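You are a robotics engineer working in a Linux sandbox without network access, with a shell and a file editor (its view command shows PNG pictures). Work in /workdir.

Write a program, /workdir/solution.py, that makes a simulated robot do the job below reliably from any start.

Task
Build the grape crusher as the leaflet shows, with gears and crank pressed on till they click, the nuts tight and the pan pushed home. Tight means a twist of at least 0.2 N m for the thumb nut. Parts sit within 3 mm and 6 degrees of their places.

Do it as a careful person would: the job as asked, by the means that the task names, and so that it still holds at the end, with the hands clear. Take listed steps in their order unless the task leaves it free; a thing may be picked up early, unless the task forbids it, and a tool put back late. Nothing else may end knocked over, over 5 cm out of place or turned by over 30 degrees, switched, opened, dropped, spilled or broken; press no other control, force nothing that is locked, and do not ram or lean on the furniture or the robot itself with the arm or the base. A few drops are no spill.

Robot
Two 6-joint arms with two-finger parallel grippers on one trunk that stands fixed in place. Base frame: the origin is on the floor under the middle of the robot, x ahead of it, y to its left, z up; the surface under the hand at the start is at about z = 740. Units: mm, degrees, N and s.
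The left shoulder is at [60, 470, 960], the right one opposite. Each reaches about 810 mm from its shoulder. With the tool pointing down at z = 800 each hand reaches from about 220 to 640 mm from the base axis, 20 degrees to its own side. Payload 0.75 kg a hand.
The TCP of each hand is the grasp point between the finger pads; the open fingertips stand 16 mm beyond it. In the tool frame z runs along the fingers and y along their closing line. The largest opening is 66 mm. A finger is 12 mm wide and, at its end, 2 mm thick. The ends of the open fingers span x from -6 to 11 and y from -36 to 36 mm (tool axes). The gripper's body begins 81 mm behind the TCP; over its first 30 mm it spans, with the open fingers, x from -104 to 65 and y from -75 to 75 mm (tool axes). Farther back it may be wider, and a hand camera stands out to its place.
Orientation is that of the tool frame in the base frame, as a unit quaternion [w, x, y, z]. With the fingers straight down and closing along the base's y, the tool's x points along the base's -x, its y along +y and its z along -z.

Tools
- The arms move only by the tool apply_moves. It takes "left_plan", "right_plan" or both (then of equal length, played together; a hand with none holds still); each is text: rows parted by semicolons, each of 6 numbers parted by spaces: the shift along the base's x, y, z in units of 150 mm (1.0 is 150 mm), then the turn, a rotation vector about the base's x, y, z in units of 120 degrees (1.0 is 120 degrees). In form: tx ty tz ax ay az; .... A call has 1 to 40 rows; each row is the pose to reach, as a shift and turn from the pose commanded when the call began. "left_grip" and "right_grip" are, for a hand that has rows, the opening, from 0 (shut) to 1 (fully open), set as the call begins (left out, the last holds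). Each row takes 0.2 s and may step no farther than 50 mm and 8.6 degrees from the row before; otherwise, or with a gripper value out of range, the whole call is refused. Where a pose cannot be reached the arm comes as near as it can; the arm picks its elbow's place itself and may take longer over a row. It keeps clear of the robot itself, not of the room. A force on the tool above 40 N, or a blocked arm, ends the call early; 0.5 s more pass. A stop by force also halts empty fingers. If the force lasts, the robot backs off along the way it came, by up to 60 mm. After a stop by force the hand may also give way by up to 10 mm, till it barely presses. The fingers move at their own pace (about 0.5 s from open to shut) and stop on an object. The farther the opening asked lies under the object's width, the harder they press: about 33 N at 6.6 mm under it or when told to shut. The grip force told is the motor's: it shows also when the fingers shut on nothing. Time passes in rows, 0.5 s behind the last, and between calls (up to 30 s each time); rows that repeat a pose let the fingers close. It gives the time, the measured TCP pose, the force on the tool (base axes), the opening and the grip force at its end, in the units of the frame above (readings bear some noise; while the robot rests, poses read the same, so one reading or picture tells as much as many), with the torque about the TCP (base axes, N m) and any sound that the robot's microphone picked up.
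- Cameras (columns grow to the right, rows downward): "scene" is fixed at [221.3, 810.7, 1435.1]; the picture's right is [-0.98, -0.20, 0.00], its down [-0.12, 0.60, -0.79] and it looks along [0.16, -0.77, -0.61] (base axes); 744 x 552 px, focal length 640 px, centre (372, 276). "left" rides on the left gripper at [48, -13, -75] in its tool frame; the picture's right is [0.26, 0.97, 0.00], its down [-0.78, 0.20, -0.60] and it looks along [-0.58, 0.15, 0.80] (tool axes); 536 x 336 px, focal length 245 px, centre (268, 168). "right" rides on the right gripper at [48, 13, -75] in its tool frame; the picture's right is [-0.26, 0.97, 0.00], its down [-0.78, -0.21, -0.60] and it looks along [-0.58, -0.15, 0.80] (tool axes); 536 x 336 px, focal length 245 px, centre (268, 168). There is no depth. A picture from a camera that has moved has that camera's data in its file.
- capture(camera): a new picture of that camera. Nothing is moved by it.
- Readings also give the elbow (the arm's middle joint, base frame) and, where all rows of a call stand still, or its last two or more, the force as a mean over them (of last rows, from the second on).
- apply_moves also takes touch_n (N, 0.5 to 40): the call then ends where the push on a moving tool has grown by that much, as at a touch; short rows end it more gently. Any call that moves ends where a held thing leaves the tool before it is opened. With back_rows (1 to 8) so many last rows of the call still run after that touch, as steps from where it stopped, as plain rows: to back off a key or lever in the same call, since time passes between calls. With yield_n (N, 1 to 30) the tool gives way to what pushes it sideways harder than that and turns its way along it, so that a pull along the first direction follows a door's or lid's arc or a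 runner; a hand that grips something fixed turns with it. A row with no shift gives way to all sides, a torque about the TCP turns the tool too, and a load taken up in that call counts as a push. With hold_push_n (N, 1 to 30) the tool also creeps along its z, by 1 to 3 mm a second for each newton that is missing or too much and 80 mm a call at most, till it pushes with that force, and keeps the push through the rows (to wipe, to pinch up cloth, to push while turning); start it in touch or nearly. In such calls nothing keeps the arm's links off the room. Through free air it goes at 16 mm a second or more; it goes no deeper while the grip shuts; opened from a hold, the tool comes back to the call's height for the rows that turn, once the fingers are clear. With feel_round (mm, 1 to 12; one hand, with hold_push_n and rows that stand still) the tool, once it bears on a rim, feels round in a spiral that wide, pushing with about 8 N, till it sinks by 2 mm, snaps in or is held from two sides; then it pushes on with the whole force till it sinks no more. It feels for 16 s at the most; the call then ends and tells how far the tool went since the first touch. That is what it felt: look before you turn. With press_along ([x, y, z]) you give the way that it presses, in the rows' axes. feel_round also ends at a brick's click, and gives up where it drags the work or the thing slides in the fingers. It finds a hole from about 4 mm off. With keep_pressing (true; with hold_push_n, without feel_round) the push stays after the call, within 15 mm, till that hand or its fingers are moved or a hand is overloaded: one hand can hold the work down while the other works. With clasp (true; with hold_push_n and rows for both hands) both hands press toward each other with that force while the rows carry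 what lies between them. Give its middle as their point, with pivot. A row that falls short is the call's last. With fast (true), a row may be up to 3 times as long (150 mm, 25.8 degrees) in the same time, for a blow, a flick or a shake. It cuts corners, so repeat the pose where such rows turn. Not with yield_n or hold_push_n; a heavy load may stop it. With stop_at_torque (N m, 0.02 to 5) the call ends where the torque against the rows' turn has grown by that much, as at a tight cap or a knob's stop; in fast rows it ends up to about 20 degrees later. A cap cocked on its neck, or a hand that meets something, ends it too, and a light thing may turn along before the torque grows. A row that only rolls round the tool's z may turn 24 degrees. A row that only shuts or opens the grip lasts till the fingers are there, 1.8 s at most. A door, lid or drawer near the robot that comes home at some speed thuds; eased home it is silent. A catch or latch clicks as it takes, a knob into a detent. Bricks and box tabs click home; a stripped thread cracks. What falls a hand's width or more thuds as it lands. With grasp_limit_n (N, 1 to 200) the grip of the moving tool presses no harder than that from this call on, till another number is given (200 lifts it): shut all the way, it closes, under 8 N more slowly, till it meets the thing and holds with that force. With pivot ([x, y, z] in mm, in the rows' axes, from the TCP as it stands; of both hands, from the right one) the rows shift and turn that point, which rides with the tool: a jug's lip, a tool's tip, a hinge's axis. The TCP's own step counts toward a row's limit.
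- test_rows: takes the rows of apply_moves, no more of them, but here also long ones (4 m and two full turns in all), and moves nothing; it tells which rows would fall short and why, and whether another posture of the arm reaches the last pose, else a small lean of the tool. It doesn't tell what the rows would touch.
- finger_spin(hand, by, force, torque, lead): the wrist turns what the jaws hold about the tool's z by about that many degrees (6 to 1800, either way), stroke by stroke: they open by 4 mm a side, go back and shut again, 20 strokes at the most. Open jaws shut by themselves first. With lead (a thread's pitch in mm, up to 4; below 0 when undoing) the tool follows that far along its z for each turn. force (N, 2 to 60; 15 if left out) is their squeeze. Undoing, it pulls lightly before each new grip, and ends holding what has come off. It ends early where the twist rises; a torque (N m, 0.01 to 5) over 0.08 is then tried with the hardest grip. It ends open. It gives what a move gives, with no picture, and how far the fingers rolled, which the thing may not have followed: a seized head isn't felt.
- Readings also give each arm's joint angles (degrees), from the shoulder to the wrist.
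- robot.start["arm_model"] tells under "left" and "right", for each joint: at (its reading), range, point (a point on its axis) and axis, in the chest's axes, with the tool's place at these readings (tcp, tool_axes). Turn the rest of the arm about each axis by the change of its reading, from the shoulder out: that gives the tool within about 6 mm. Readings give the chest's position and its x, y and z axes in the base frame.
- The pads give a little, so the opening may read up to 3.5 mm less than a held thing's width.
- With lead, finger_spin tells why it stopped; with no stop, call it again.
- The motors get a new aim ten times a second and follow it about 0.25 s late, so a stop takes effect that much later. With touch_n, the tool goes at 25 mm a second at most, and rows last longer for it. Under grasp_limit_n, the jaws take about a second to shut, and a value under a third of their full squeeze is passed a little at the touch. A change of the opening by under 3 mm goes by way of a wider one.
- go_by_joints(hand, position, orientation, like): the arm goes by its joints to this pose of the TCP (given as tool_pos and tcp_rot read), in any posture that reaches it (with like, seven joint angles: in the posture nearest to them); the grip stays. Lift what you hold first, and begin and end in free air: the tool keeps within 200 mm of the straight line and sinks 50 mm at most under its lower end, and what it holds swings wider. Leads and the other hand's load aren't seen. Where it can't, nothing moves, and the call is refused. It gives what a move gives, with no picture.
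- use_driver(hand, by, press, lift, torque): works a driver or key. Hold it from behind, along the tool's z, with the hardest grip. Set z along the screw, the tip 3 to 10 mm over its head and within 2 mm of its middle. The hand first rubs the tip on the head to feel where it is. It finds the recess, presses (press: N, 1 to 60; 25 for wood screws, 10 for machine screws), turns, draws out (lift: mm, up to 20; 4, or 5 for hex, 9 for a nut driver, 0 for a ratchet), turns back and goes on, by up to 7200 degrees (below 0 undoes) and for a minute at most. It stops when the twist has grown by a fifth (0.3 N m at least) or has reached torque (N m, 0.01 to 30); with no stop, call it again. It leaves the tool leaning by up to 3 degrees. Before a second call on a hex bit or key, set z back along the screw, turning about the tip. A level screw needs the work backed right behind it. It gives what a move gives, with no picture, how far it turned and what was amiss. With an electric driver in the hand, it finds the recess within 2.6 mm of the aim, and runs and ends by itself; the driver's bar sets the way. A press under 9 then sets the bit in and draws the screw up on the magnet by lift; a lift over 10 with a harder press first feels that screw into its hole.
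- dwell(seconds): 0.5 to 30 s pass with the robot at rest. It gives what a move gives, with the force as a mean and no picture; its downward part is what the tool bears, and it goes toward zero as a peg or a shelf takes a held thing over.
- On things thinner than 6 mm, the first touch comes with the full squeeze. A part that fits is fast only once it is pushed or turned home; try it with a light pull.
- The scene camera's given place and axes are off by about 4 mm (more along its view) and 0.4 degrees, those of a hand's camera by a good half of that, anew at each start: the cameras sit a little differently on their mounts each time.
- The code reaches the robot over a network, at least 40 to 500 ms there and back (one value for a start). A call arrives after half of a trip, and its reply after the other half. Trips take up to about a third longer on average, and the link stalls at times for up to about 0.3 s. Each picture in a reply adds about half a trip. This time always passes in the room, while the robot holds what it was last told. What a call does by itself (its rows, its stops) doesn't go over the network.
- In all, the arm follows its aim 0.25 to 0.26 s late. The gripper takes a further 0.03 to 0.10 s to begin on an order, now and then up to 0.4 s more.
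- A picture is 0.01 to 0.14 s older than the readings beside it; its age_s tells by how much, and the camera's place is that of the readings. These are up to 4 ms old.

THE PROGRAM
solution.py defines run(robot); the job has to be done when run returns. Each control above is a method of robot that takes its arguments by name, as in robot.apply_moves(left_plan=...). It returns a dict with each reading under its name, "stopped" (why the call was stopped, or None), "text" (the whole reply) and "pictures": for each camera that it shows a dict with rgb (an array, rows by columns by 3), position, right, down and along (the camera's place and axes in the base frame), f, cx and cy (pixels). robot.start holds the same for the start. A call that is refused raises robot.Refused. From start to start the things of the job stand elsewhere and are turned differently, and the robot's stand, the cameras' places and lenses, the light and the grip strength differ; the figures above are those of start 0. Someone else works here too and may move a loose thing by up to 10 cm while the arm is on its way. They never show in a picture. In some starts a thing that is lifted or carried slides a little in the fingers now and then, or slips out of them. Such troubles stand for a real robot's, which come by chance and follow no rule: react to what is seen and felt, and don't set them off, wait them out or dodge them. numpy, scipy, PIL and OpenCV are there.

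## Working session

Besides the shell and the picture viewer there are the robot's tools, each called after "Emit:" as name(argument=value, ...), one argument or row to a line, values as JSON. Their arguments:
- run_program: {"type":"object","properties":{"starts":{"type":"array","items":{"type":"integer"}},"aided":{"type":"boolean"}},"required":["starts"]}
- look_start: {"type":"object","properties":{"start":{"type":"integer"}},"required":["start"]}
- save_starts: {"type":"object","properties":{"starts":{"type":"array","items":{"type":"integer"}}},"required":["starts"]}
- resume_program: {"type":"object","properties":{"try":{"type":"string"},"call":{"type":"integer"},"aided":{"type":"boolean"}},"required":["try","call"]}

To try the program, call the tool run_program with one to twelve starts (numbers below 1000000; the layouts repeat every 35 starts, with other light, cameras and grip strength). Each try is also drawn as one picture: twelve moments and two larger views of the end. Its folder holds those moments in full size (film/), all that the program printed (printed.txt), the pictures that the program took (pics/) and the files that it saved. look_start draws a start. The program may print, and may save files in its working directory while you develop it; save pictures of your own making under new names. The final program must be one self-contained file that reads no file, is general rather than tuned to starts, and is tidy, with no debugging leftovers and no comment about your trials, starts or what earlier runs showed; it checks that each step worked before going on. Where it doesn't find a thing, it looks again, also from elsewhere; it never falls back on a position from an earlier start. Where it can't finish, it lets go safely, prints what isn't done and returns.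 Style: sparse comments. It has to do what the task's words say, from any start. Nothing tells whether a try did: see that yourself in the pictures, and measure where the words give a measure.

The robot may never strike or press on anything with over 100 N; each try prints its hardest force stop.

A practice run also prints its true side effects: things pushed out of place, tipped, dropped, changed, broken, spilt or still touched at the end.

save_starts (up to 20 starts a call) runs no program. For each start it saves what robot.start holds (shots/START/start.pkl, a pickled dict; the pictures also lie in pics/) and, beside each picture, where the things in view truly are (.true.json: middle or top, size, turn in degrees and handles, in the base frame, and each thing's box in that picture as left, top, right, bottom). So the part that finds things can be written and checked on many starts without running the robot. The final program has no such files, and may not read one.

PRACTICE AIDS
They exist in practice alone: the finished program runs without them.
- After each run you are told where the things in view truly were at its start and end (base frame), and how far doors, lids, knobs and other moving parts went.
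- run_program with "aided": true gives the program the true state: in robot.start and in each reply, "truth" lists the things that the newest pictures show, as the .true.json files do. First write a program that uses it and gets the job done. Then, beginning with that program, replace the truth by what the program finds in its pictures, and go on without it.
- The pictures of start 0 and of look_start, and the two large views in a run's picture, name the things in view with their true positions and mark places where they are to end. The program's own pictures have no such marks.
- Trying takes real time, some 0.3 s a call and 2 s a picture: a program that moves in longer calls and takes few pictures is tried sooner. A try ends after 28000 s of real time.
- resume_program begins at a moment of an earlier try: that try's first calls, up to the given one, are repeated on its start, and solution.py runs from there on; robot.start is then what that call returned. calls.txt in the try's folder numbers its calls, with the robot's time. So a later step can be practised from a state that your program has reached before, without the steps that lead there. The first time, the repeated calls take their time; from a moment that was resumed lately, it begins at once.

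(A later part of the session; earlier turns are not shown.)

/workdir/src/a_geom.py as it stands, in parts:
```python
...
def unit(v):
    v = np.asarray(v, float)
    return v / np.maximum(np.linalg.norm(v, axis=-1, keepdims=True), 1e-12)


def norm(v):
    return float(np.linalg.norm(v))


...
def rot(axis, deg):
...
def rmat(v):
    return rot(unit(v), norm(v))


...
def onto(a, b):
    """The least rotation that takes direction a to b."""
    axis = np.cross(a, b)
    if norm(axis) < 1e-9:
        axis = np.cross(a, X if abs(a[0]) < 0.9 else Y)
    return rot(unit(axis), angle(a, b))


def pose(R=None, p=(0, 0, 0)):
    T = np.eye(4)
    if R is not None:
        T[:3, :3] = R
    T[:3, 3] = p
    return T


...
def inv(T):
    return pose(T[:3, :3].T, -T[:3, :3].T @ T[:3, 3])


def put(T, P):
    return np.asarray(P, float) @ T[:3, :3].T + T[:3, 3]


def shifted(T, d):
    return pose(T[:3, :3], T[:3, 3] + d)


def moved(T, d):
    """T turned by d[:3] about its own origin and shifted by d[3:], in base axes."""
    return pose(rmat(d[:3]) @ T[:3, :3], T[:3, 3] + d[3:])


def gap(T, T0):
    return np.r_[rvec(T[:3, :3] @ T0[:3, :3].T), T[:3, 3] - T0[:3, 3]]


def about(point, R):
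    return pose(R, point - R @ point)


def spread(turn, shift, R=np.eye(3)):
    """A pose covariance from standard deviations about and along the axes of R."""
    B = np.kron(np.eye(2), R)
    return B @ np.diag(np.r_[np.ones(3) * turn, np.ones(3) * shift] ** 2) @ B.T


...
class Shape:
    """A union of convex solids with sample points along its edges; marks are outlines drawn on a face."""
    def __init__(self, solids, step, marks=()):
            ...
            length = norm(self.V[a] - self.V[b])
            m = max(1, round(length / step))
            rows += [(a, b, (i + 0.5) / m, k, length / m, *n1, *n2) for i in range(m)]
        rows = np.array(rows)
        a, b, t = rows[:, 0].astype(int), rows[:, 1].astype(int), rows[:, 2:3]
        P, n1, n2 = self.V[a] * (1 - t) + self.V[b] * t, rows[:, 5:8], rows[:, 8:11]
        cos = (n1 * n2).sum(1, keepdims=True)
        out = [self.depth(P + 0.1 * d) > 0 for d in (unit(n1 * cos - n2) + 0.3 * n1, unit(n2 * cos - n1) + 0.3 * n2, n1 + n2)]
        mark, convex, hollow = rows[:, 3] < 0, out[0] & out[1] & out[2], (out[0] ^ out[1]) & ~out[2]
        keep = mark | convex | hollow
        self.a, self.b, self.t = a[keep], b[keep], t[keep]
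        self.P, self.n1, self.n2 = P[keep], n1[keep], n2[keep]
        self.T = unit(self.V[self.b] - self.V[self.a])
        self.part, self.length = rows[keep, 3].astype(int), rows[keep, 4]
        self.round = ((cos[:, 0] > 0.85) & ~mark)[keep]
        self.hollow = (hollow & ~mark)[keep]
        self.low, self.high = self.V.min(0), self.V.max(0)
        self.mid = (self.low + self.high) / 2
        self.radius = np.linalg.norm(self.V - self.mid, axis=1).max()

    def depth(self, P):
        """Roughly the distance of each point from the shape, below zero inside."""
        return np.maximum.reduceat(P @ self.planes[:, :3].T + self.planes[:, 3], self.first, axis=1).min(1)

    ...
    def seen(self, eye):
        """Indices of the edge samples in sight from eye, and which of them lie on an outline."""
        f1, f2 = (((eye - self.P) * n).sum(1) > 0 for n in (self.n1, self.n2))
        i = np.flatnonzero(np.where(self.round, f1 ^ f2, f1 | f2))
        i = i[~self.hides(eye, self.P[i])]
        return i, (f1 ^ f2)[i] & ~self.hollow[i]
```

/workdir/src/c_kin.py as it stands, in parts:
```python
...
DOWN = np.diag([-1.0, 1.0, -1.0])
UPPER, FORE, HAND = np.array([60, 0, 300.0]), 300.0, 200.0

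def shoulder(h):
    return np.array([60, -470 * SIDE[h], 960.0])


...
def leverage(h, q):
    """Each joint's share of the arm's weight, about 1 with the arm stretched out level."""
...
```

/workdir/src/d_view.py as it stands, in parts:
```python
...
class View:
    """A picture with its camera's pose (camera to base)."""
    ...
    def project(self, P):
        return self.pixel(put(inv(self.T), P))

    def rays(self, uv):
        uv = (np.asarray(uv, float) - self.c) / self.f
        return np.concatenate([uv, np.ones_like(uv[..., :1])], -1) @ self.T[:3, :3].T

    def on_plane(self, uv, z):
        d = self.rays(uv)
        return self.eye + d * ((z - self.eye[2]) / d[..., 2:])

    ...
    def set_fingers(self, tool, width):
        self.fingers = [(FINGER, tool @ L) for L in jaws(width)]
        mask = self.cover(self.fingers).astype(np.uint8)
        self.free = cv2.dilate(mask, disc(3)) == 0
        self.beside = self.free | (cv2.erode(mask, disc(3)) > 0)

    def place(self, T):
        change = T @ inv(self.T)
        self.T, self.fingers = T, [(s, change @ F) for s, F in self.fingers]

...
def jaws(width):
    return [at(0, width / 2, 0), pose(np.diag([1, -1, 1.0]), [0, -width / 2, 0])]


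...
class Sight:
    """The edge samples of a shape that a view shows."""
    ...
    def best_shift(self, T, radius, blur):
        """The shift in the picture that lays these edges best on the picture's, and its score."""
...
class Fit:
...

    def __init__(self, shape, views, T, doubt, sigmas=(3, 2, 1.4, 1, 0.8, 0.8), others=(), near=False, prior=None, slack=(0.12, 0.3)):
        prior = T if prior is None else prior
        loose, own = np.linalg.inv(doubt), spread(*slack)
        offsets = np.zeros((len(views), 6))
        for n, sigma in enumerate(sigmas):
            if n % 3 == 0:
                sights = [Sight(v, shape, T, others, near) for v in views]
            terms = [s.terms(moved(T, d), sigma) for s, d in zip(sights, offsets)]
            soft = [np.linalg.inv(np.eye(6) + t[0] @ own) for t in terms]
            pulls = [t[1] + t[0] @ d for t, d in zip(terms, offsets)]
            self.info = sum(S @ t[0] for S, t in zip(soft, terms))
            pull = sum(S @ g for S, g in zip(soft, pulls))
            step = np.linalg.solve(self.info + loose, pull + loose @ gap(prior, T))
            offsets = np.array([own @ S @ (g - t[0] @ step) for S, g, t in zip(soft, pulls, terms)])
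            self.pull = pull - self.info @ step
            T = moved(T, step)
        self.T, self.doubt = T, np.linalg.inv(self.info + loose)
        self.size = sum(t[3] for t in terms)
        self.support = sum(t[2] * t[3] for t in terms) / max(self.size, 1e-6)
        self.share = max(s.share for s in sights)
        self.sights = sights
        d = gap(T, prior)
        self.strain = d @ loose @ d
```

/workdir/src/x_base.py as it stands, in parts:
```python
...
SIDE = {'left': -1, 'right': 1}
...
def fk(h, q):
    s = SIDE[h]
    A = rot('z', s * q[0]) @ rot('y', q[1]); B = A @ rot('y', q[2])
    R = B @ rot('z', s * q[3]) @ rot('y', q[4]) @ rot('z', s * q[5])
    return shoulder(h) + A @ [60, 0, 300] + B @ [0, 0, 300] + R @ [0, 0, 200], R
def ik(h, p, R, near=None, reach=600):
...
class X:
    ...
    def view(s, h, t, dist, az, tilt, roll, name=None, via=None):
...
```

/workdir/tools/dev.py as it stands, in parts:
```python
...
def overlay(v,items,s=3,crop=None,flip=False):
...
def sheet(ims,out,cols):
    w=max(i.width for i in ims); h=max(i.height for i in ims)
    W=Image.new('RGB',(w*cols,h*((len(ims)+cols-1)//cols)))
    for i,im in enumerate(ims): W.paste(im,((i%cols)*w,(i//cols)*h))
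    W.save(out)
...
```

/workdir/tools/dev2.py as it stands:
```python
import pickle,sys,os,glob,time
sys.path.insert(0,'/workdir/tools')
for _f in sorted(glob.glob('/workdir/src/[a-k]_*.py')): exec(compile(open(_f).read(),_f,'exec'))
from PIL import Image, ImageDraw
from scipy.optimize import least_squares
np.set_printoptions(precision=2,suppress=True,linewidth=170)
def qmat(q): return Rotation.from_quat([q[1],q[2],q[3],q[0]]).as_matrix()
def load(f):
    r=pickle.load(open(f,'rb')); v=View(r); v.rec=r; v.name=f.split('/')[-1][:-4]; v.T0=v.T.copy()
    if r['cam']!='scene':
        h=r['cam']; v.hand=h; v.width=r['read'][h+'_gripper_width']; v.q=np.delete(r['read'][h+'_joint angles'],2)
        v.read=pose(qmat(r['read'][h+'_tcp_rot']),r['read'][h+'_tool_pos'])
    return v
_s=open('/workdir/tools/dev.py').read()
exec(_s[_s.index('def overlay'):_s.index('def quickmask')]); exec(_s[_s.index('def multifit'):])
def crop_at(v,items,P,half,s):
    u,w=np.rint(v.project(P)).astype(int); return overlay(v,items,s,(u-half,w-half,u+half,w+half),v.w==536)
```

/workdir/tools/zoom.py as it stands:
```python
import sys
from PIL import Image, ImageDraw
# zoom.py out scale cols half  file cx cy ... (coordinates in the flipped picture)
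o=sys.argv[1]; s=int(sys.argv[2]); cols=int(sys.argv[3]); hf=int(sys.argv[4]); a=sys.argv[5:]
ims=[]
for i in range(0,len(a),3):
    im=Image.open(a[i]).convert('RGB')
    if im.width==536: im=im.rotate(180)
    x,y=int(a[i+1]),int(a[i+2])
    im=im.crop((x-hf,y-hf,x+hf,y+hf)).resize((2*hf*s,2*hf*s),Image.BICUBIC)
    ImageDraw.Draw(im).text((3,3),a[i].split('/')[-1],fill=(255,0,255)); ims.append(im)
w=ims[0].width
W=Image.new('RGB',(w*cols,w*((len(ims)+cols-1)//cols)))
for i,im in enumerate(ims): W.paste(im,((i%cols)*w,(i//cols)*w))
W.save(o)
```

```bash
cd /workdir && cat > tools/c5.py <<'E'
exec(open('/workdir/tools/dev2.py').read())
for f in sorted(glob.glob('runs/009_start0/*.pkl')+glob.glob('runs/007_start[12]/g*.pkl')):
    v=load(f); M=inv(v.read)@v.T; print(v.name,M[:3,3],v.read[:3,3],v.T[:3,3],gap(fk(v.hand,v.q),v.read),v.rec.get('age_s'),v.width)
for n in range(6):
    s=pickle.load(open(f'shots/{n}/start.pkl','rb'))
    for h in SIDE:
        v=View(s['pictures'][h]); Tt=pose(qmat(s[h+'_tcp_rot']),s[h+'_tool_pos']); print(h,(inv(Tt)@v.T)[:3,3],gap(fk(h,np.delete(s[h+'_joint angles'],2)),Tt))
E
python tools/c5.py
```

```text
g000 [ 47.39  12.86 -75.17] [ 446.2 -150.8  955.4] [ 386.2 -150.5 1022.2] [ 0.04 -0.04  0.01  0.58  0.35 -0.79] 0.044 0.1
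g025 [ 47.38  12.98 -75.25] [ 445.9 -150.9  955.3] [ 385.9 -150.5 1022.2] [ 0.04 -0.04  0.01  0.62  0.25  0.1 ] 0.035 16.2
g050 [ 47.18  12.87 -75.23] [ 445.5 -150.9  955.3] [ 385.7 -150.6 1022.2] [-0.02  0.04  0.01  0.66 -0.05 -0.5 ] 0.026 32.9
g075 [ 46.98  12.89 -75.67] [ 445.3 -150.8  955.7] [ 385.1 -150.7 1022.6] [ 0.01  0.06  0.06  0.66  0.39 -0.14] 0.037 50.0
g100 [ 47.39  13.16 -75.55] [ 446.5 -150.7  955.6] [ 386.3 -150.3 1022.7] [-0.07  0.07  0.01  0.28  0.25 -0.99] 0.034 66.0
g000 [ 47.9   12.72 -75.72] [ 446.1 -149.2  960.5] [ 385.5 -150.1 1027.7] [ 0.02 -0.03 -0.1   0.46 -0.14 -0.29] 0.111 0.3
g025 [ 47.84  12.86 -75.66] [ 445.6 -149.1  960.4] [ 385.2 -150.  1027.7] [-0.01 -0.08 -0.14  0.77 -0.   -0.18] 0.101 15.8
g050 [ 47.54  12.68 -76.13] [ 445.8 -148.7  960.3] [ 385.2 -150.  1027.7] [ 0.03  0.02 -0.04  0.93 -0.15 -0.05] 0.1 33.0
g075 [ 47.98  12.98 -75.76] [ 446.6 -148.3  960.6] [ 385.5 -149.5 1027.5] [-0.07 -0.03  0.04  0.1   0.54 -0.17] 0.091 49.8
g100 [ 47.92  12.74 -75.61] [ 446.3 -149.1  960.6] [ 385.7 -150.1 1027.7] [ 0.03 -0.06 -0.04  0.42  0.28  0.22] 0.108 65.9
f-090 [ 48.83 -13.55 -74.9 ] [ 371.4   84.2 1062.6] [ 358.8  172.9 1074.9] [ 0.02 -0.05  0.06  0.25 -0.17  0.09] 0.03 66.3
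f0000 [ 48.86 -13.34 -74.92] [ 371.2   84.5 1062.5] [ 358.6  173.2 1074.8] [ 0.08 -0.04 -0.08  0.19 -0.27 -0.47] 0.024 66.3
f0090 [ 48.95 -13.43 -74.71] [ 371.    84.9 1062.7] [ 358.3  173.5 1074.8] [ 0.08 -0.04 -0.08 -0.02 -0.37 -0.5 ] 0.037 66.3
f0180 [ 48.87 -13.33 -74.77] [ 370.8   85.1 1062.7] [ 358.2  173.7 1074.9] [ 0.08 -0.04 -0.08  0.18 -0.57 -0.5 ] 0.031 66.3
n-045 [ 49.04 -13.39 -74.78] [377.   23.5 999. ] [ 363.9  112.1 1011.4] [ 0.02 -0.07 -0.12 -0.1  -0.58 -0.26] 0.047 66.3
n-090 [ 48.97 -13.29 -74.7 ] [377.   23.6 998.8] [ 364.   112.1 1011.2] [ 0.02 -0.07 -0.12 -0.1  -0.68 -0.06] 0.036 66.3
n0000 [ 49.01 -13.07 -74.97] [ 376.5   22.5 1001.8] [ 363.9  111.3 1014. ] [ 0.    0.03  0.1   0.93 -0.07 -0.77] 0.036 66.3
n0045 [ 48.77 -13.54 -75.04] [ 376.7   22.9 1001. ] [ 363.6  111.6 1013.4] [ 0.11 -0.    0.06  0.44 -0.2  -0.65] 0.048 66.3
n0090 [ 48.82 -13.54 -74.91] [ 376.8   23.1 1000.5] [ 363.7  111.7 1013. ] [-0.04 -0.    0.06  0.34 -0.4  -0.15] 0.027 66.3
n0135 [ 48.99 -13.19 -74.77] [ 376.7   23.4 1000.1] [ 363.8  112.  1012.3] [ 0.03 -0.14 -0.05  0.44 -0.7   0.25] 0.039 66.3
n0180 [ 48.85 -13.29 -74.76] [376.8  23.6 999.7] [ 363.8  112.1 1012. ] [ 0.17 -0.07 -0.12  0.1  -0.68 -0.96] 0.051 66.3
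left [ 48.89 -12.25 -74.45] [-0.05  0.12 -0.08  0.06 -0.56 -0.56]
right [ 47.91  12.42 -75.82] [ 0.08  0.02  0.07  0.05  0.72 -0.08]
left [ 46.92 -13.03 -75.04] [ 0.04  0.07  0.02  0.06 -0.26 -1.19]
right [ 47.49  12.88 -75.61] [-0.04  0.03 -0.01  0.34  0.14 -0.36]
left [ 47.45 -11.73 -74.92] [-0.05  0.01  0.03  0.46 -0.22 -0.2 ]
right [ 47.78  12.82 -75.87] [ 0.01  0.07 -0.03  0.25  0.45 -0.56]
left [ 48.45 -12.95 -74.92] [ 0.04  0.06 -0.02 -0.01 -0.17 -0.15]
right [ 47.69  12.17 -75.69] [ 0.05  0.08  0.06  0.11  0.22 -0.3 ]
left [ 47.08 -12.54 -75.14] [-0.03  0.   -0.09 -0.03 -0.55  0.15]
right [ 47.72  13.22 -75.77] [-0.01  0.13 -0.04  0.27  0.42 -0.34]
left [ 47.72 -13.59 -75.01] [-0.1   0.02 -0.08  0.46 -0.37 -0.54]
right [ 47.59  12.51 -75.88] [ 0.07  0.08  0.04 -0.15  0.44 -0.47]
```

```bash
cd /workdir && python tools/b5.py | tail -28 | cut -c1-150; cat > tools/c5.py <<'E'
exec(open('/workdir/tools/dev2.py').read())
D=[(v.hand,v.q,v.read) for v in map(load,glob.glob('runs/00[679]_start*/*.pkl')) if hasattr(v,'hand')]
def res(x):
    global UPPER,FORE,HAND
    UPPER=np.array([x[0],0,x[1]]);FORE=x[2];HAND=x[3]
    return np.concatenate([gap(shifted(fk(h,q)@at(x[7],0,0),x[4:7]*[1,SIDE[h],1]),T)[3:] for h,q,T in D])
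s=least_squares(res,[60,300,300,200,0,0,0,0]); print(len(D),s.x,s.fun.std())
E
python tools/c5.py
```

```text
runs/006_start0/printed.txt left 66
 j 0 k Nm/rad 2.1 e0 0.69 corr 0.07 e pct [-0.63 -0.47 -0.18  0.24  0.77] tau [-0.42 -0.06  0.37]
 j 1 k Nm/rad 24.3 e0 -0.42 corr 0.54 e pct [-1.48 -0.74 -0.09  0.66  1.39] tau [-0.85  0.18  1.13]
 j 2 k Nm/rad 31.6 e0 0.07 corr 0.48 e pct [-1.21 -0.39  0.35  0.99  1.82] tau [-1.48  0.24  1.97]
 j 3 k Nm/rad 0.7 e0 0.31 corr 0.09 e pct [-1.55 -0.82  0.47  0.87  1.41] tau [-0.21 -0.01  0.22]
 j 4 k Nm/rad -6.3 e0 1.35 corr -0.23 e pct [-0.74 -0.14  0.52  2.14  2.78] tau [-0.9  -0.06  1.41]
 j 5 k Nm/rad 0.0 e0 0.36 corr 0.01 e pct [-1.49 -0.73 -0.3   0.57  1.44] tau [-0.08  0.    0.08]
runs/006_start0/printed.txt right 97
 j 0 k Nm/rad 27.3 e0 -0.02 corr 0.41 e pct [-0.59 -0.24 -0.04  0.24  0.64] tau [-0.41  0.02  0.6 ]
 j 1 k Nm/rad 27.7 e0 -0.28 corr 0.55 e pct [-1.63 -0.61  0.12  0.78  1.84] tau [-1.06  0.24  1.48]
 j 2 k Nm/rad 26.0 e0 -0.22 corr 0.43 e pct [-1.84 -0.46  0.16  0.76  1.29] tau [-1.39  0.07  1.65]
 j 3 k Nm/rad 2.4 e0 0.46 corr 0.24 e pct [-1.92 -0.48  0.25  0.87  1.94] tau [-0.22  0.    0.16]
 j 4 k Nm/rad -3.2 e0 1.29 corr -0.14 e pct [-0.75 -0.02  0.35  1.58  3.74] tau [-0.85 -0.04  1.09]
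 j 5 k Nm/rad 0.2 e0 -2.26 corr 0.07 e pct [-2.26 -0.72 -0.05  0.4   1.61] tau [-0.06  0.    0.07]
runs/007_start1/printed.txt right 34
 j 0 k Nm/rad 26.9 e0 0.04 corr 0.37 e pct [-0.36 -0.21 -0.08  0.27  0.43] tau [-0.62 -0.01  0.59]
 j 1 k Nm/rad -6.2 e0 1.25 corr -0.08 e pct [-0.61 -0.49 -0.3  -0.02  0.83] tau [-1.12  0.29  1.07]
 j 2 k Nm/rad 123.0 e0 1.00 corr 0.80 e pct [0.46 0.74 1.17 1.7  2.01] tau [-2.01  0.9   2.18]
 j 3 k Nm/rad -24.8 e0 -0.29 corr -0.41 e pct [-0.45 -0.31 -0.23 -0.21  0.05] tau [-0.25 -0.01  0.2 ]
 j 4 k Nm/rad -12.3 e0 0.61 corr -0.07 e pct [-0.99 -0.75 -0.59 -0.42 -0.05] tau [-1.3   0.55  1.22]
 j 5 k Nm/rad 5.4 e0 0.42 corr 0.54 e pct [-0.09  0.22  0.33  0.41  0.71] tau [-0.06 -0.01  0.05]
runs/007_start3/printed.txt right 34
 j 0 k Nm/rad 42.0 e0 -0.14 corr 0.49 e pct [-0.4  -0.09 -0.05  0.09  0.27] tau [-0.45  0.09  0.59]
 j 1 k Nm/rad 8.4 e0 -1.92 corr 0.13 e pct [-0.81 -0.49 -0.01  0.54  0.76] tau [-0.62  0.22  1.43]
 j 2 k Nm/rad 134.5 e0 0.42 corr 0.92 e pct [-0.34 -0.03  0.6   0.84  1.06] tau [-1.66  0.25  1.76]
 j 3 k Nm/rad -5.3 e0 0.79 corr -0.11 e pct [0.25 0.37 0.47 0.52 0.67] tau [-0.17  0.03  0.19]
 j 4 k Nm/rad -140.5 e0 -0.00 corr -0.69 e pct [-0.29 -0.16 -0.    0.15  0.38] tau [-1.14 -0.03  1.05]
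 j 5 k Nm/rad 4.4 e0 -0.34 corr 0.45 e pct [-0.56 -0.36 -0.28 -0.08  0.06] tau [-0.06  0.01  0.04]Traceback (most recent call last):
  File "/workdir/tools/c5.py", line 2, in <module>
    D=[(v.hand,v.q,v.read) for v in map(load,glob.glob('runs/00[679]_start*/*.pkl')) if hasattr(v,'hand')]
                                    ~~~^^^^^^^^^^^^^^^^^^^^^^^^^^^^^^^^^^^^^^^^^^^^^
  File "<string>", line 9, in load
  File "/workdir/src/d_view.py", line 9, in __init__
    self.rgb = np.asarray(pic['rgb'])
                          ~~~^^^^^^^
TypeError: list indices must be integers or slices, not str
```

```bash
cd /workdir && sed -i "s#glob.glob('runs/00\[679\]_start\*/\*.pkl')#[f for f in glob.glob('runs/00[679]_start*/*.pkl') if 'log' not in f and os.path.exists(f[:-3]+'png')]#" tools/c5.py && python tools/c5.py
cat > src/e_calib.py <<'E'


# ---------------------------------------------------------------- where the hands and cameras truly are

FIXTURES = ('frame', 'roller board', 'hopper board')


def nominal_mount(h):
    s = SIDE[h]
    along = unit([-0.577, -0.1527 * s, 0.8024])
    right = unit(np.cross(along, Z)) * -1
    return pose(np.array([right, np.cross(along, right), along]).T, [47.75, 12.7 * s, -75.3])


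class Calibration:
    """Joint offsets, sag, bases and camera mounts, and the fixtures' places, fitted to all that was seen."""

    ARM = np.r_[1.5, 1.5, 1.5, 3, 3, 3, 0.7, 0.7, 0.7, 0.7, 0.1, 0.1, 0.1, 2.5, 2.5, 2.5, 0.2, 0.2, 0.2, 1.5, 1.5, 2.5]
    AT = {'left': 0, 'right': 22, 'scene': 44, 'frame': 50, 'roller board': 53, 'hopper board': 56}

    def __init__(self, scene):
        self.sigma = np.r_[self.ARM, self.ARM, 0.4, 0.4, 0.4, 3, 3, 6, np.tile([100, 100, 20], 3)]
        self.x = np.zeros(len(self.sigma))
        self.cov = np.diag(self.sigma ** 2)
        self.base = {'scene': scene, 'left': nominal_mount('left'), 'right': nominal_mount('right')}
        self.seen = []

    def offsets(self, h, q, x):
        a = x[self.AT[h]:]
        return a[:6] + np.r_[0, a[6:10], 0] * leverage(h, q)

    def stand(self, h, x):
        d = x[self.AT[h] + 10:self.AT[h] + 16]
        return shifted(about(shoulder(h), rmat(d[:3])), d[3:])

    def tool(self, h, q, x=None):
        x = self.x if x is None else x
        return self.stand(h, x) @ fk(h, q + self.offsets(h, q, x))

    def joints(self, h, T, **limits):
        """The readings at which the tool truly is at T."""
        found = ik(h, inv(self.stand(h, self.x)) @ T, **limits)
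        return [q - self.offsets(h, q - self.x[self.AT[h]:self.AT[h] + 6], self.x) for q in found]

    def mount(self, name, x=None):
        k = self.AT[name] + (16 if name in SIDE else 0)
        d = (self.x if x is None else x)[k:k + 6]
        return self.base[name] @ pose(rmat(d[:3]), d[3:])

    def camera(self, name, q, x=None):
        return self.mount(name, x) if name == 'scene' else self.tool(name, q, x) @ self.mount(name, x)

    def fixture(self, name, x=None):
        d = (self.x if x is None else x)[self.AT[name]:]
        return moved(self.base[name], np.array([0, 0, d[2], d[0], d[1], 0]))

    def relative(self, camera, q, name, x):
        if name == 'fingers':
            return inv(self.mount(camera, x))
        return inv(self.camera(camera, q, x)) @ self.fixture(name, x)

    def slopes(self, camera, q, name, eye):
        """How the pose at which a camera at eye would find a thing changes with each unknown."""
        T = eye @ self.relative(camera, q, name, self.x)
        J = np.zeros((6, len(self.x)))
        k = self.AT[camera]
        columns = list(range(k, k + (22 if camera in SIDE else 6)))
        for j in columns[16:] if name == 'fingers' else columns + [self.AT[name] + i for i in range(3)]:
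            x = self.x.copy()
            x[j] += 0.01
            J[:, j] = gap(eye @ self.relative(camera, q, name, x), T) / 0.01
        return T, J

    def expect(self, view, name):
        T, J = self.slopes(view.camera, view.q, name, view.T)
        return T, J @ self.cov @ J.T + spread(0.12, 0.3)

    def add(self, view, name, fit):
        """Takes in a fit of a fixture or the fingers. Each is linearised where it is added, and again by solve."""
        self.seen.append([view.camera, view.q, name, view.T, fit.T, fit.info, fit.pull, None])
        self.solve(1 if len(self.seen) > 12 else len(self.seen))

    def solve(self, latest):
        for _ in range(2):
            H, g = np.diag(self.sigma ** -2.0), np.zeros(len(self.x))
            for n, item in enumerate(self.seen):
                camera, q, name, eye, found, info, pull, _ = item
                if n >= len(self.seen) - latest:
                    T, J = self.slopes(camera, q, name, eye)
                    item[-1] = J.T @ info @ J, J.T @ (pull + info @ (gap(found, T) + J @ self.x))
                H, g = H + item[-1][0], g + item[-1][1]
            self.cov = np.linalg.inv(H)
            self.x = self.cov @ g


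def locate(view, shape, T, doubt, others=(), pivot=None):
    """Fits a shape whose place in the picture may be off by many pixels."""
    to = put(T, shape.mid) - view.eye
    lever = np.hstack([np.cross(np.eye(3), put(T, shape.mid) - T[:3, 3]).T * math.pi / 180, np.eye(3)])
    across = view.T[:3, :2].T @ lever
    wide = math.sqrt(np.linalg.eigvalsh(across @ doubt @ across.T)[-1]) * view.f / norm(to)
    roll = math.sqrt(unit(to) @ doubt[:3, :3] @ unit(to))
    if wide < 1.6 and roll < 0.8:
        return Fit(shape, [view], T, doubt, others=others)
    sight, guesses = Sight(view, shape, T, others), []
    for a in np.arange(-round(roll), round(roll) + 1) * 2.5:
        U = about(view.eye, rot(unit(to), a)) @ T
        shift, score = sight.best_shift(U, int(min(3 * wide + 6, 75)), 3)
        ray = view.rays(view.project(put(T, shape.mid)) + shift)
        guesses.append((score, about(view.eye, onto(to, ray)) @ U))
    guesses.sort(key=lambda g: -g[0])
    fits = [Fit(shape, [view], U, doubt, (6, 5, 4, 3, 2.4, 2, 1.4, 1, 0.8), others, prior=T) for _, U in guesses[:3]]
    return max(fits, key=lambda f: f.support - 0.004 * f.strain)


def fit_fingers(view, cal, width):
    """Finds the camera's mount from the outlines of the open fingers."""
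    T, doubt = cal.expect(view, 'fingers')
    pair = Shape([put(L, FINGER.solids[0]) for L in jaws(width)], 2)
    x, y, z = pair.P.T
    ridge = np.abs(y) - width / 2 > 0.3 * (16 - z)
    pair.keep((z > -30) & (x > 0) & ridge | (z > -50) & (x < 0) & ~ridge | (z > 15))
    fit = Fit(pair, [view], T, doubt, (10, 8, 6, 5, 4, 3, 2, 1.4, 1, 0.8, 0.8, 0.8), slack=(0.05, 0.12))
    if fit.support > 0.45:
        cal.add(view, 'fingers', fit)
    return fit
E
python - <<'E'
s=open('/workdir/src/a_geom.py').read()
s=s.replace('''        mark, convex, hollow = rows[:, 3] < 0, out[0] & out[1] & out[2], (out[0] ^ out[1]) & ~out[2]
        keep = mark | convex | hollow
        self.a, self.b, self.t = a[keep], b[keep], t[keep]
        self.P, self.n1, self.n2 = P[keep], n1[keep], n2[keep]
        self.T = unit(self.V[self.b] - self.V[self.a])
        self.part, self.length = rows[keep, 3].astype(int), rows[keep, 4]
        self.round = ((cos[:, 0] > 0.85) & ~mark)[keep]
        self.hollow = (hollow & ~mark)[keep]
''','''        mark, convex, hollow = rows[:, 3] < 0, out[0] & out[1] & out[2], (out[0] ^ out[1]) & ~out[2]
        self.a, self.b, self.t = a, b, t
        self.P, self.T, self.n1, self.n2, self.length = P, unit(self.V[b] - self.V[a]), n1, n2, rows[:, 4]
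        self.round, self.hollow = (cos[:, 0] > 0.85) & ~mark, hollow & ~mark
        self.keep(mark | convex | hollow)
''').replace('''    def depth(self, P):''','''    def keep(self, which):
        for name in ('a', 'b', 't', 'P', 'T', 'n1', 'n2', 'length', 'round', 'hollow'):
            setattr(self, name, getattr(self, name)[which])

    def depth(self, P):''')
open('/workdir/src/a_geom.py','w').write(s)
E
cat > tools/c6.py <<'E'
exec(open('/workdir/tools/dev2.py').read())
print(nominal_mount('right'))
E=[]
for n in range(35):
    s=pickle.load(open(f'shots/{n}/start.pkl','rb')); cal=Calibration(np.eye(4)); e=[]
    for h in SIDE:
        v=View(s['pictures'][h]); v.camera=h; v.q=np.delete(s[h+'_joint angles'],2); v.T=cal.camera(h,v.q)
        f=fit_fingers(v,cal,s[h+'_gripper_width']); k=cal.AT[h]+16; e.append(np.r_[cal.x[k:k+6],f.support,f.size])
    E.append(e)
E=np.array(E); print(E[:5,1]); print(E.mean(0),E.std(0),E[:,:,6].min()); print(np.sqrt(np.diag(cal.cov))[k:k+6])
for n in (1,2,3,4):
  for k in ('100','075'):
    v=load(f'runs/007_start{n}/g{k}.pkl'); cal=Calibration(np.eye(4)); v.camera='right'; v.T=cal.camera('right',v.q); f=fit_fingers(v,cal,v.width); print(n,k,cal.x[38:44],f.support)
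E
python tools/c6.py
```

```text
87 [ 59.63 299.8  300.01 199.65   0.01   0.05   0.1   -0.05] 0.284552870866666
[[  0.26   0.78  -0.58  47.75]
 [ -0.97   0.21  -0.15  12.7 ]
 [ -0.     0.6    0.8  -75.3 ]
 [  0.     0.     0.     1.  ]]
[[  0.     0.     0.     0.     0.     0.     0.18 810.72]
 [  0.     0.     0.     0.     0.     0.     0.21 812.41]
 [  0.     0.     0.     0.     0.     0.     0.23 811.85]
 [  0.     0.     0.     0.     0.     0.     0.14 751.66]
 [  0.     0.     0.     0.     0.     0.     0.14 733.46]]
[[  0.     0.     0.     0.     0.     0.     0.18 776.38]
 [  0.     0.     0.     0.     0.     0.     0.18 769.62]] [[ 0.    0.    0.    0.    0.    0.    0.03 33.97]
 [ 0.    0.    0.    0.    0.    0.    0.03 32.85]] 0.11807636508992381
[0.2 0.2 0.2 1.5 1.5 2.5]
1 100 [0. 0. 0. 0. 0. 0.] 0.27070350321151904
1 075 [0. 0. 0. 0. 0. 0.] 0.1888728825604009
2 100 [0. 0. 0. 0. 0. 0.] 0.2087802627971626
2 075 [0. 0. 0. 0. 0. 0.] 0.2244183845499385
3 100 [0. 0. 0. 0. 0. 0.] 0.2073890154029729
3 075 [0. 0. 0. 0. 0. 0.] 0.19835670872423394
4 100 [0. 0. 0. 0. 0. 0.] 0.2428081038428051
4 075 [0. 0. 0. 0. 0. 0.] 0.147668784452887
```

```bash
cd /workdir && sed -i 's/right = unit(np.cross(along, Z)) \* -1/right = unit(np.cross(along, Z))/' src/e_calib.py && sed -i 's/np.array(\[60, 0, 300.0\]), 300.0, 200.0/np.array([59.6, 0, 299.9]), 300.0, 199.7/' src/c_kin.py && time python tools/c6.py
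```

```text
[[ -0.26  -0.78  -0.58  47.75]
 [  0.97  -0.21  -0.15  12.7 ]
 [  0.    -0.6    0.8  -75.3 ]
 [  0.     0.     0.     1.  ]]
[[ -0.06  -0.05   0.1    2.98  -1.35  -0.45   0.91 765.79]
 [  0.15  -0.29   0.11   0.48  -0.74   4.4    0.86 831.46]
 [  0.09  -0.09   0.07  -1.29   1.07  -1.45   0.88 768.03]
 [  0.1   -0.04   0.07  -0.59  -3.07   0.06   0.85 776.57]
 [  0.11  -0.15   0.18   2.41   0.25  -2.1    0.88 748.99]]
[[  0.03   0.19  -0.11  -0.18  -0.41   0.78   0.9  788.2 ]
 [  0.02  -0.12   0.07   0.25  -0.35   0.5    0.87 785.42]] [[ 0.07  0.08  0.12  1.1   1.41  2.53  0.01 27.48]
 [ 0.11  0.09  0.13  1.25  1.26  2.23  0.02 25.23]] 0.813315142626302
[0.13 0.14 0.08 0.27 0.24 0.22]
1 100 [ 0.02 -0.28 -0.03  0.35 -0.74  3.94] 0.8569273020406295
1 075 [ 0.01 -0.23  0.01  0.33 -0.69  3.84] 0.833422505028233
2 100 [-0.01 -0.06  0.07 -1.34  0.91 -1.37] 0.9046878713017157
2 075 [ 0.03 -0.1   0.09 -1.29  0.88 -0.98] 0.89642017074229
3 100 [-0.05 -0.05  0.06 -0.59 -3.27  0.25] 0.858926712999121
3 075 [-0.02 -0.01  0.06 -0.66 -3.29  0.68] 0.8734261922608357
4 100 [-0.12 -0.15  0.23  2.45  0.01 -1.75] 0.8613451111938931
4 075 [ 0.01 -0.19  0.28  2.57  0.28 -2.09] 0.8767702153961686
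real	0m1.850s
user	0m2.084s
sys	0m0.044s
```

```bash
cd /workdir && python - <<'E'
s=open('/workdir/src/d_view.py').read()
s=s.replace("prior=None, slack=(0.12, 0.3)):","prior=None, slack=spread(0.12, 0.3)):").replace("loose, own = np.linalg.inv(doubt), spread(*slack)","loose, own = np.linalg.inv(doubt), slack")
open('/workdir/src/d_view.py','w').write(s)
s=open('/workdir/src/e_calib.py').read()
s=s.replace("slack=(0.05, 0.12))","slack=spread(0.15, [0.2, 0.2, 0.9], view.T[:3, :3]))")
open('/workdir/src/e_calib.py','w').write(s)
E
cat > tools/c7.py <<'E'
exec(open('/workdir/tools/dev2.py').read())
s=pickle.load(open('shots/0/start.pkl','rb')); sv=View(s['pictures']['scene']); sv.camera='scene'; sv.q=None
cal=Calibration(sv.T); cal.base['frame']=at(478,-50,740)
cal.cov[50:53,50:53]=np.diag([25,25,4]); cal.sigma[50:53]=[5,5,2]
def prep(v):
    v.camera=v.hand; v.q=min(ik(v.hand,v.T0@inv(nominal_mount(v.hand)),606),key=lambda q:np.abs(q-v.q).sum())
    v.T=cal.camera(v.hand,v.q); v.set_fingers(cal.tool(v.hand,v.q),v.width)
def see(v,name,shape,others=()):
    if v.camera!='scene': v.place(cal.camera(v.camera,v.q))
    else: v.T=cal.camera('scene',None)
    T,D=cal.expect(v,name); t=time.time(); f=locate(v,shape,T,D,others)
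    ok=f.support>.4 and f.size>150
    if ok: cal.add(v,name,f)
    if f.size>150: print(getattr(v,'name','scene'),name,'sup %.2f size %d strain %.1f'%(f.support,f.size,f.strain),gap(f.T,T),'%.2fs'%(time.time()-t))
    return f
A={v.name:v for v in map(load,sorted(glob.glob('runs/006_start0/*.pkl')))}
for h in SIDE:
    v=View(s['pictures'][h]); v.camera=h; v.q=np.delete(s[h+'_joint angles'],2); v.T=cal.camera(h,v.q); fit_fingers(v,cal,s[h+'_gripper_width'])
if __name__=='__main__':
    see(sv,'frame',FRAME)
    for k,v in A.items():
        prep(v)
        if k[0]=='f' or k in('Lcrank01','Lcrank02','Lhop02','Lhop03','Lpan02','blk00','rol01','gear02','rol00'): see(v,'frame',FRAME)
    print(cal.x[:22],cal.x[22:44],cal.x[44:],sep='\n')
    for v in A.values(): prep(v)
    sv.T=cal.camera('scene',None)
    sheet([overlay(A[k],[(FRAME,cal.fixture('frame'))],2,None,True).resize((804,504)) for k in ('Lcrank02','Lhop03','rol01','f07')],'v/a.png',2)
    pickle.dump((cal.x,cal.cov,cal.seen),open('v/cal0.pkl','wb'))
E
time python tools/c7.py
```

```text
scene frame sup 0.86 size 1340 strain 0.8 [ 0.23 -0.18  0.05  0.53  1.7  -4.84] 0.28s
Lcrank01 frame sup 0.82 size 927 strain 1.7 [  1.67  -0.71  -4.4  -14.7   -4.85  -6.53] 0.13s
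Lcrank02 frame sup 0.75 size 1235 strain 0.7 [ 0.05  0.21 -0.03 -0.2  -0.65 -0.28] 0.12s
Lhop02 frame sup 0.86 size 467 strain 0.3 [ 0.09  0.13  0.01 -1.01  0.72 -0.76] 0.05s
Lpan02 frame sup 0.77 size 495 strain 0.4 [ 0.03  0.04 -0.01 -0.56 -0.25 -0.88] 0.06s
blk00 frame sup 0.84 size 1712 strain 3.2 [-2.99 -2.07  4.18  7.15  8.64  6.53] 0.20s
f00 frame sup 0.84 size 2094 strain 1.3 [-0.06 -0.1  -0.03  0.01  0.99 -0.7 ] 0.17s
f01 frame sup 0.86 size 2039 strain 0.6 [-0.05 -0.03 -0.   -0.27 -0.01  0.23] 0.11s
f02 frame sup 0.86 size 1993 strain 0.8 [-0.06 -0.    0.04 -0.25 -0.25  0.18] 0.11s
f03 frame sup 0.85 size 2081 strain 1.1 [-0.04 -0.1  -0.04 -0.19  0.22  0.25] 0.13s
f04 frame sup 0.84 size 2302 strain 0.5 [-0.01 -0.09 -0.02 -0.11 -0.01  0.05] 0.03s
f05 frame sup 0.84 size 2461 strain 2.2 [-0.05 -0.16 -0.01  0.36  0.12  0.34] 0.03s
f06 frame sup 0.87 size 1935 strain 1.2 [ 0.04  0.02  0.05 -0.2   0.11  0.32] 0.03s
f07 frame sup 0.88 size 1822 strain 0.7 [ 0.03 -0.06  0.01  0.24  0.07  0.23] 0.03s
f08 frame sup 0.83 size 2462 strain 0.8 [ 0.05  0.04  0.02 -0.18  0.    0.14] 0.03s
f09 frame sup 0.86 size 1723 strain 2.6 [-0.1   0.23 -0.1  -0.26 -0.63 -0.82] 0.03s
f10 frame sup 0.84 size 1920 strain 3.3 [-0.09  0.19 -0.03  0.24 -0.13 -0.34] 0.03s
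f11 frame sup 0.84 size 2239 strain 0.4 [-0.01 -0.02  0.01  0.   -0.11  0.16] 0.03s
f12 frame sup 0.77 size 1526 strain 1.7 [-0.02 -0.01  0.04 -0.38 -0.1   0.14] 0.03s
gear02 frame sup 0.86 size 436 strain 0.9 [-0.04 -0.07 -0.01  0.61  0.25  0.13] 0.02s
rol00 frame sup 0.87 size 390 strain 2.1 [ 0.    0.03 -0.02  0.39  0.3   0.38] 0.02s
rol01 frame sup 0.89 size 1107 strain 0.5 [-0.07  0.03 -0.04 -0.06  0.03 -0.1 ] 0.03s
[-0.83 -0.47  0.43  2.08 -0.85  2.58  0.2  -0.06  0.19 -0.23  0.01 -0.02  0.   -0.47  2.15 -0.44 -0.12  0.07 -0.02 -1.71  2.7  -1.73]
[-0.84  0.21 -0.13  3.22 -1.49  1.67 -0.26 -0.05 -0.24 -0.08  0.13  0.16 -0.   -0.96 -2.85 -0.27 -0.19 -0.01  0.09  2.98 -1.59 -0.84]
[ 0.19 -0.06 -0.28 -1.09 -0.71 -2.73  2.83  1.89  0.25  0.    0.    0.    0.    0.    0.  ]
real	0m3.255s
user	0m5.259s
sys	0m0.272s
```

```bash
cd /workdir && cat > tools/c8.py <<'E'
__name__='x'; exec(open('/workdir/tools/c7.py').read())
cal.x,cal.cov,cal.seen=pickle.load(open('v/cal0.pkl','rb'))
for v in A.values(): prep(v)
sv.T=cal.camera('scene',None)
G=cal.fixture('frame')@inv(at(478,-50,740))
def flip(k,u,w): return np.array([535-u,335-w],float)
def tp(T,k,u,w,z): return put(inv(T),A[k].on_plane(flip(k,u,w),z))
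RB=G@pose(rot(Z,4),[434,-255,740]); HB=G@at(366,153,740)
def main():
    print(tp(RB,'rol04',156,53,751),tp(RB,'rol04',516,218,751),tp(RB,'rol00',172,99,751),tp(RB,'gear00',278,99,751),tp(RB,'gear02',476,238,751),tp(RB,'gear05',139,61,751))
    print(tp(HB,'Lcrank00',352,80,751),tp(HB,'Lcrank05',293,296,751),tp(HB,'Lblk00',335,82,751),tp(HB,'Lpan02',13,182,751),tp(HB,'Lpan02',351,102,751))
    for k,t in (('L',(428,-326,776)),('g',(490,-388,795)),('g',(494,-452,795))): print(k,put(inv(RB)@G,t))
E
python -c "
exec(open('/workdir/tools/c8.py').read()); main()"; d=runs/006_start0; python tools/zoom.py v/a.png 4 4 50 $d/gear02.png 300 245 $d/gear03.png 280 240 $d/gear04.png 235 200 $d/gear00.png 330 170 $d/Lcrank02.png 245 200 $d/Lcrank04.png 295 200 $d/Lpan03.png 250 235 $d/Lhop03.png 330 140 $d/nut01.png 268 185 $d/bar00.png 268 170 $d/bar01.png 268 170 $d/bar02.png 268 170
```

```text
[182.82  28.86  11.  ] [-115.17 -226.49   11.  ] [182.12  28.43  11.  ] [ 179.74 -230.13   11.  ] [ 178.52 -232.17   11.  ] [-115.01 -226.16   11.  ]
[220.87 -39.69  11.  ] [-75.39 -41.11  11.  ] [220.2  219.65  11.  ] [221.12 218.97  11.  ] [-75.27 -34.59  11.  ]
L [-10.94 -70.41  36.  ]
g [  46.59 -136.58   55.  ]
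g [  46.11 -200.71   55.  ]
```

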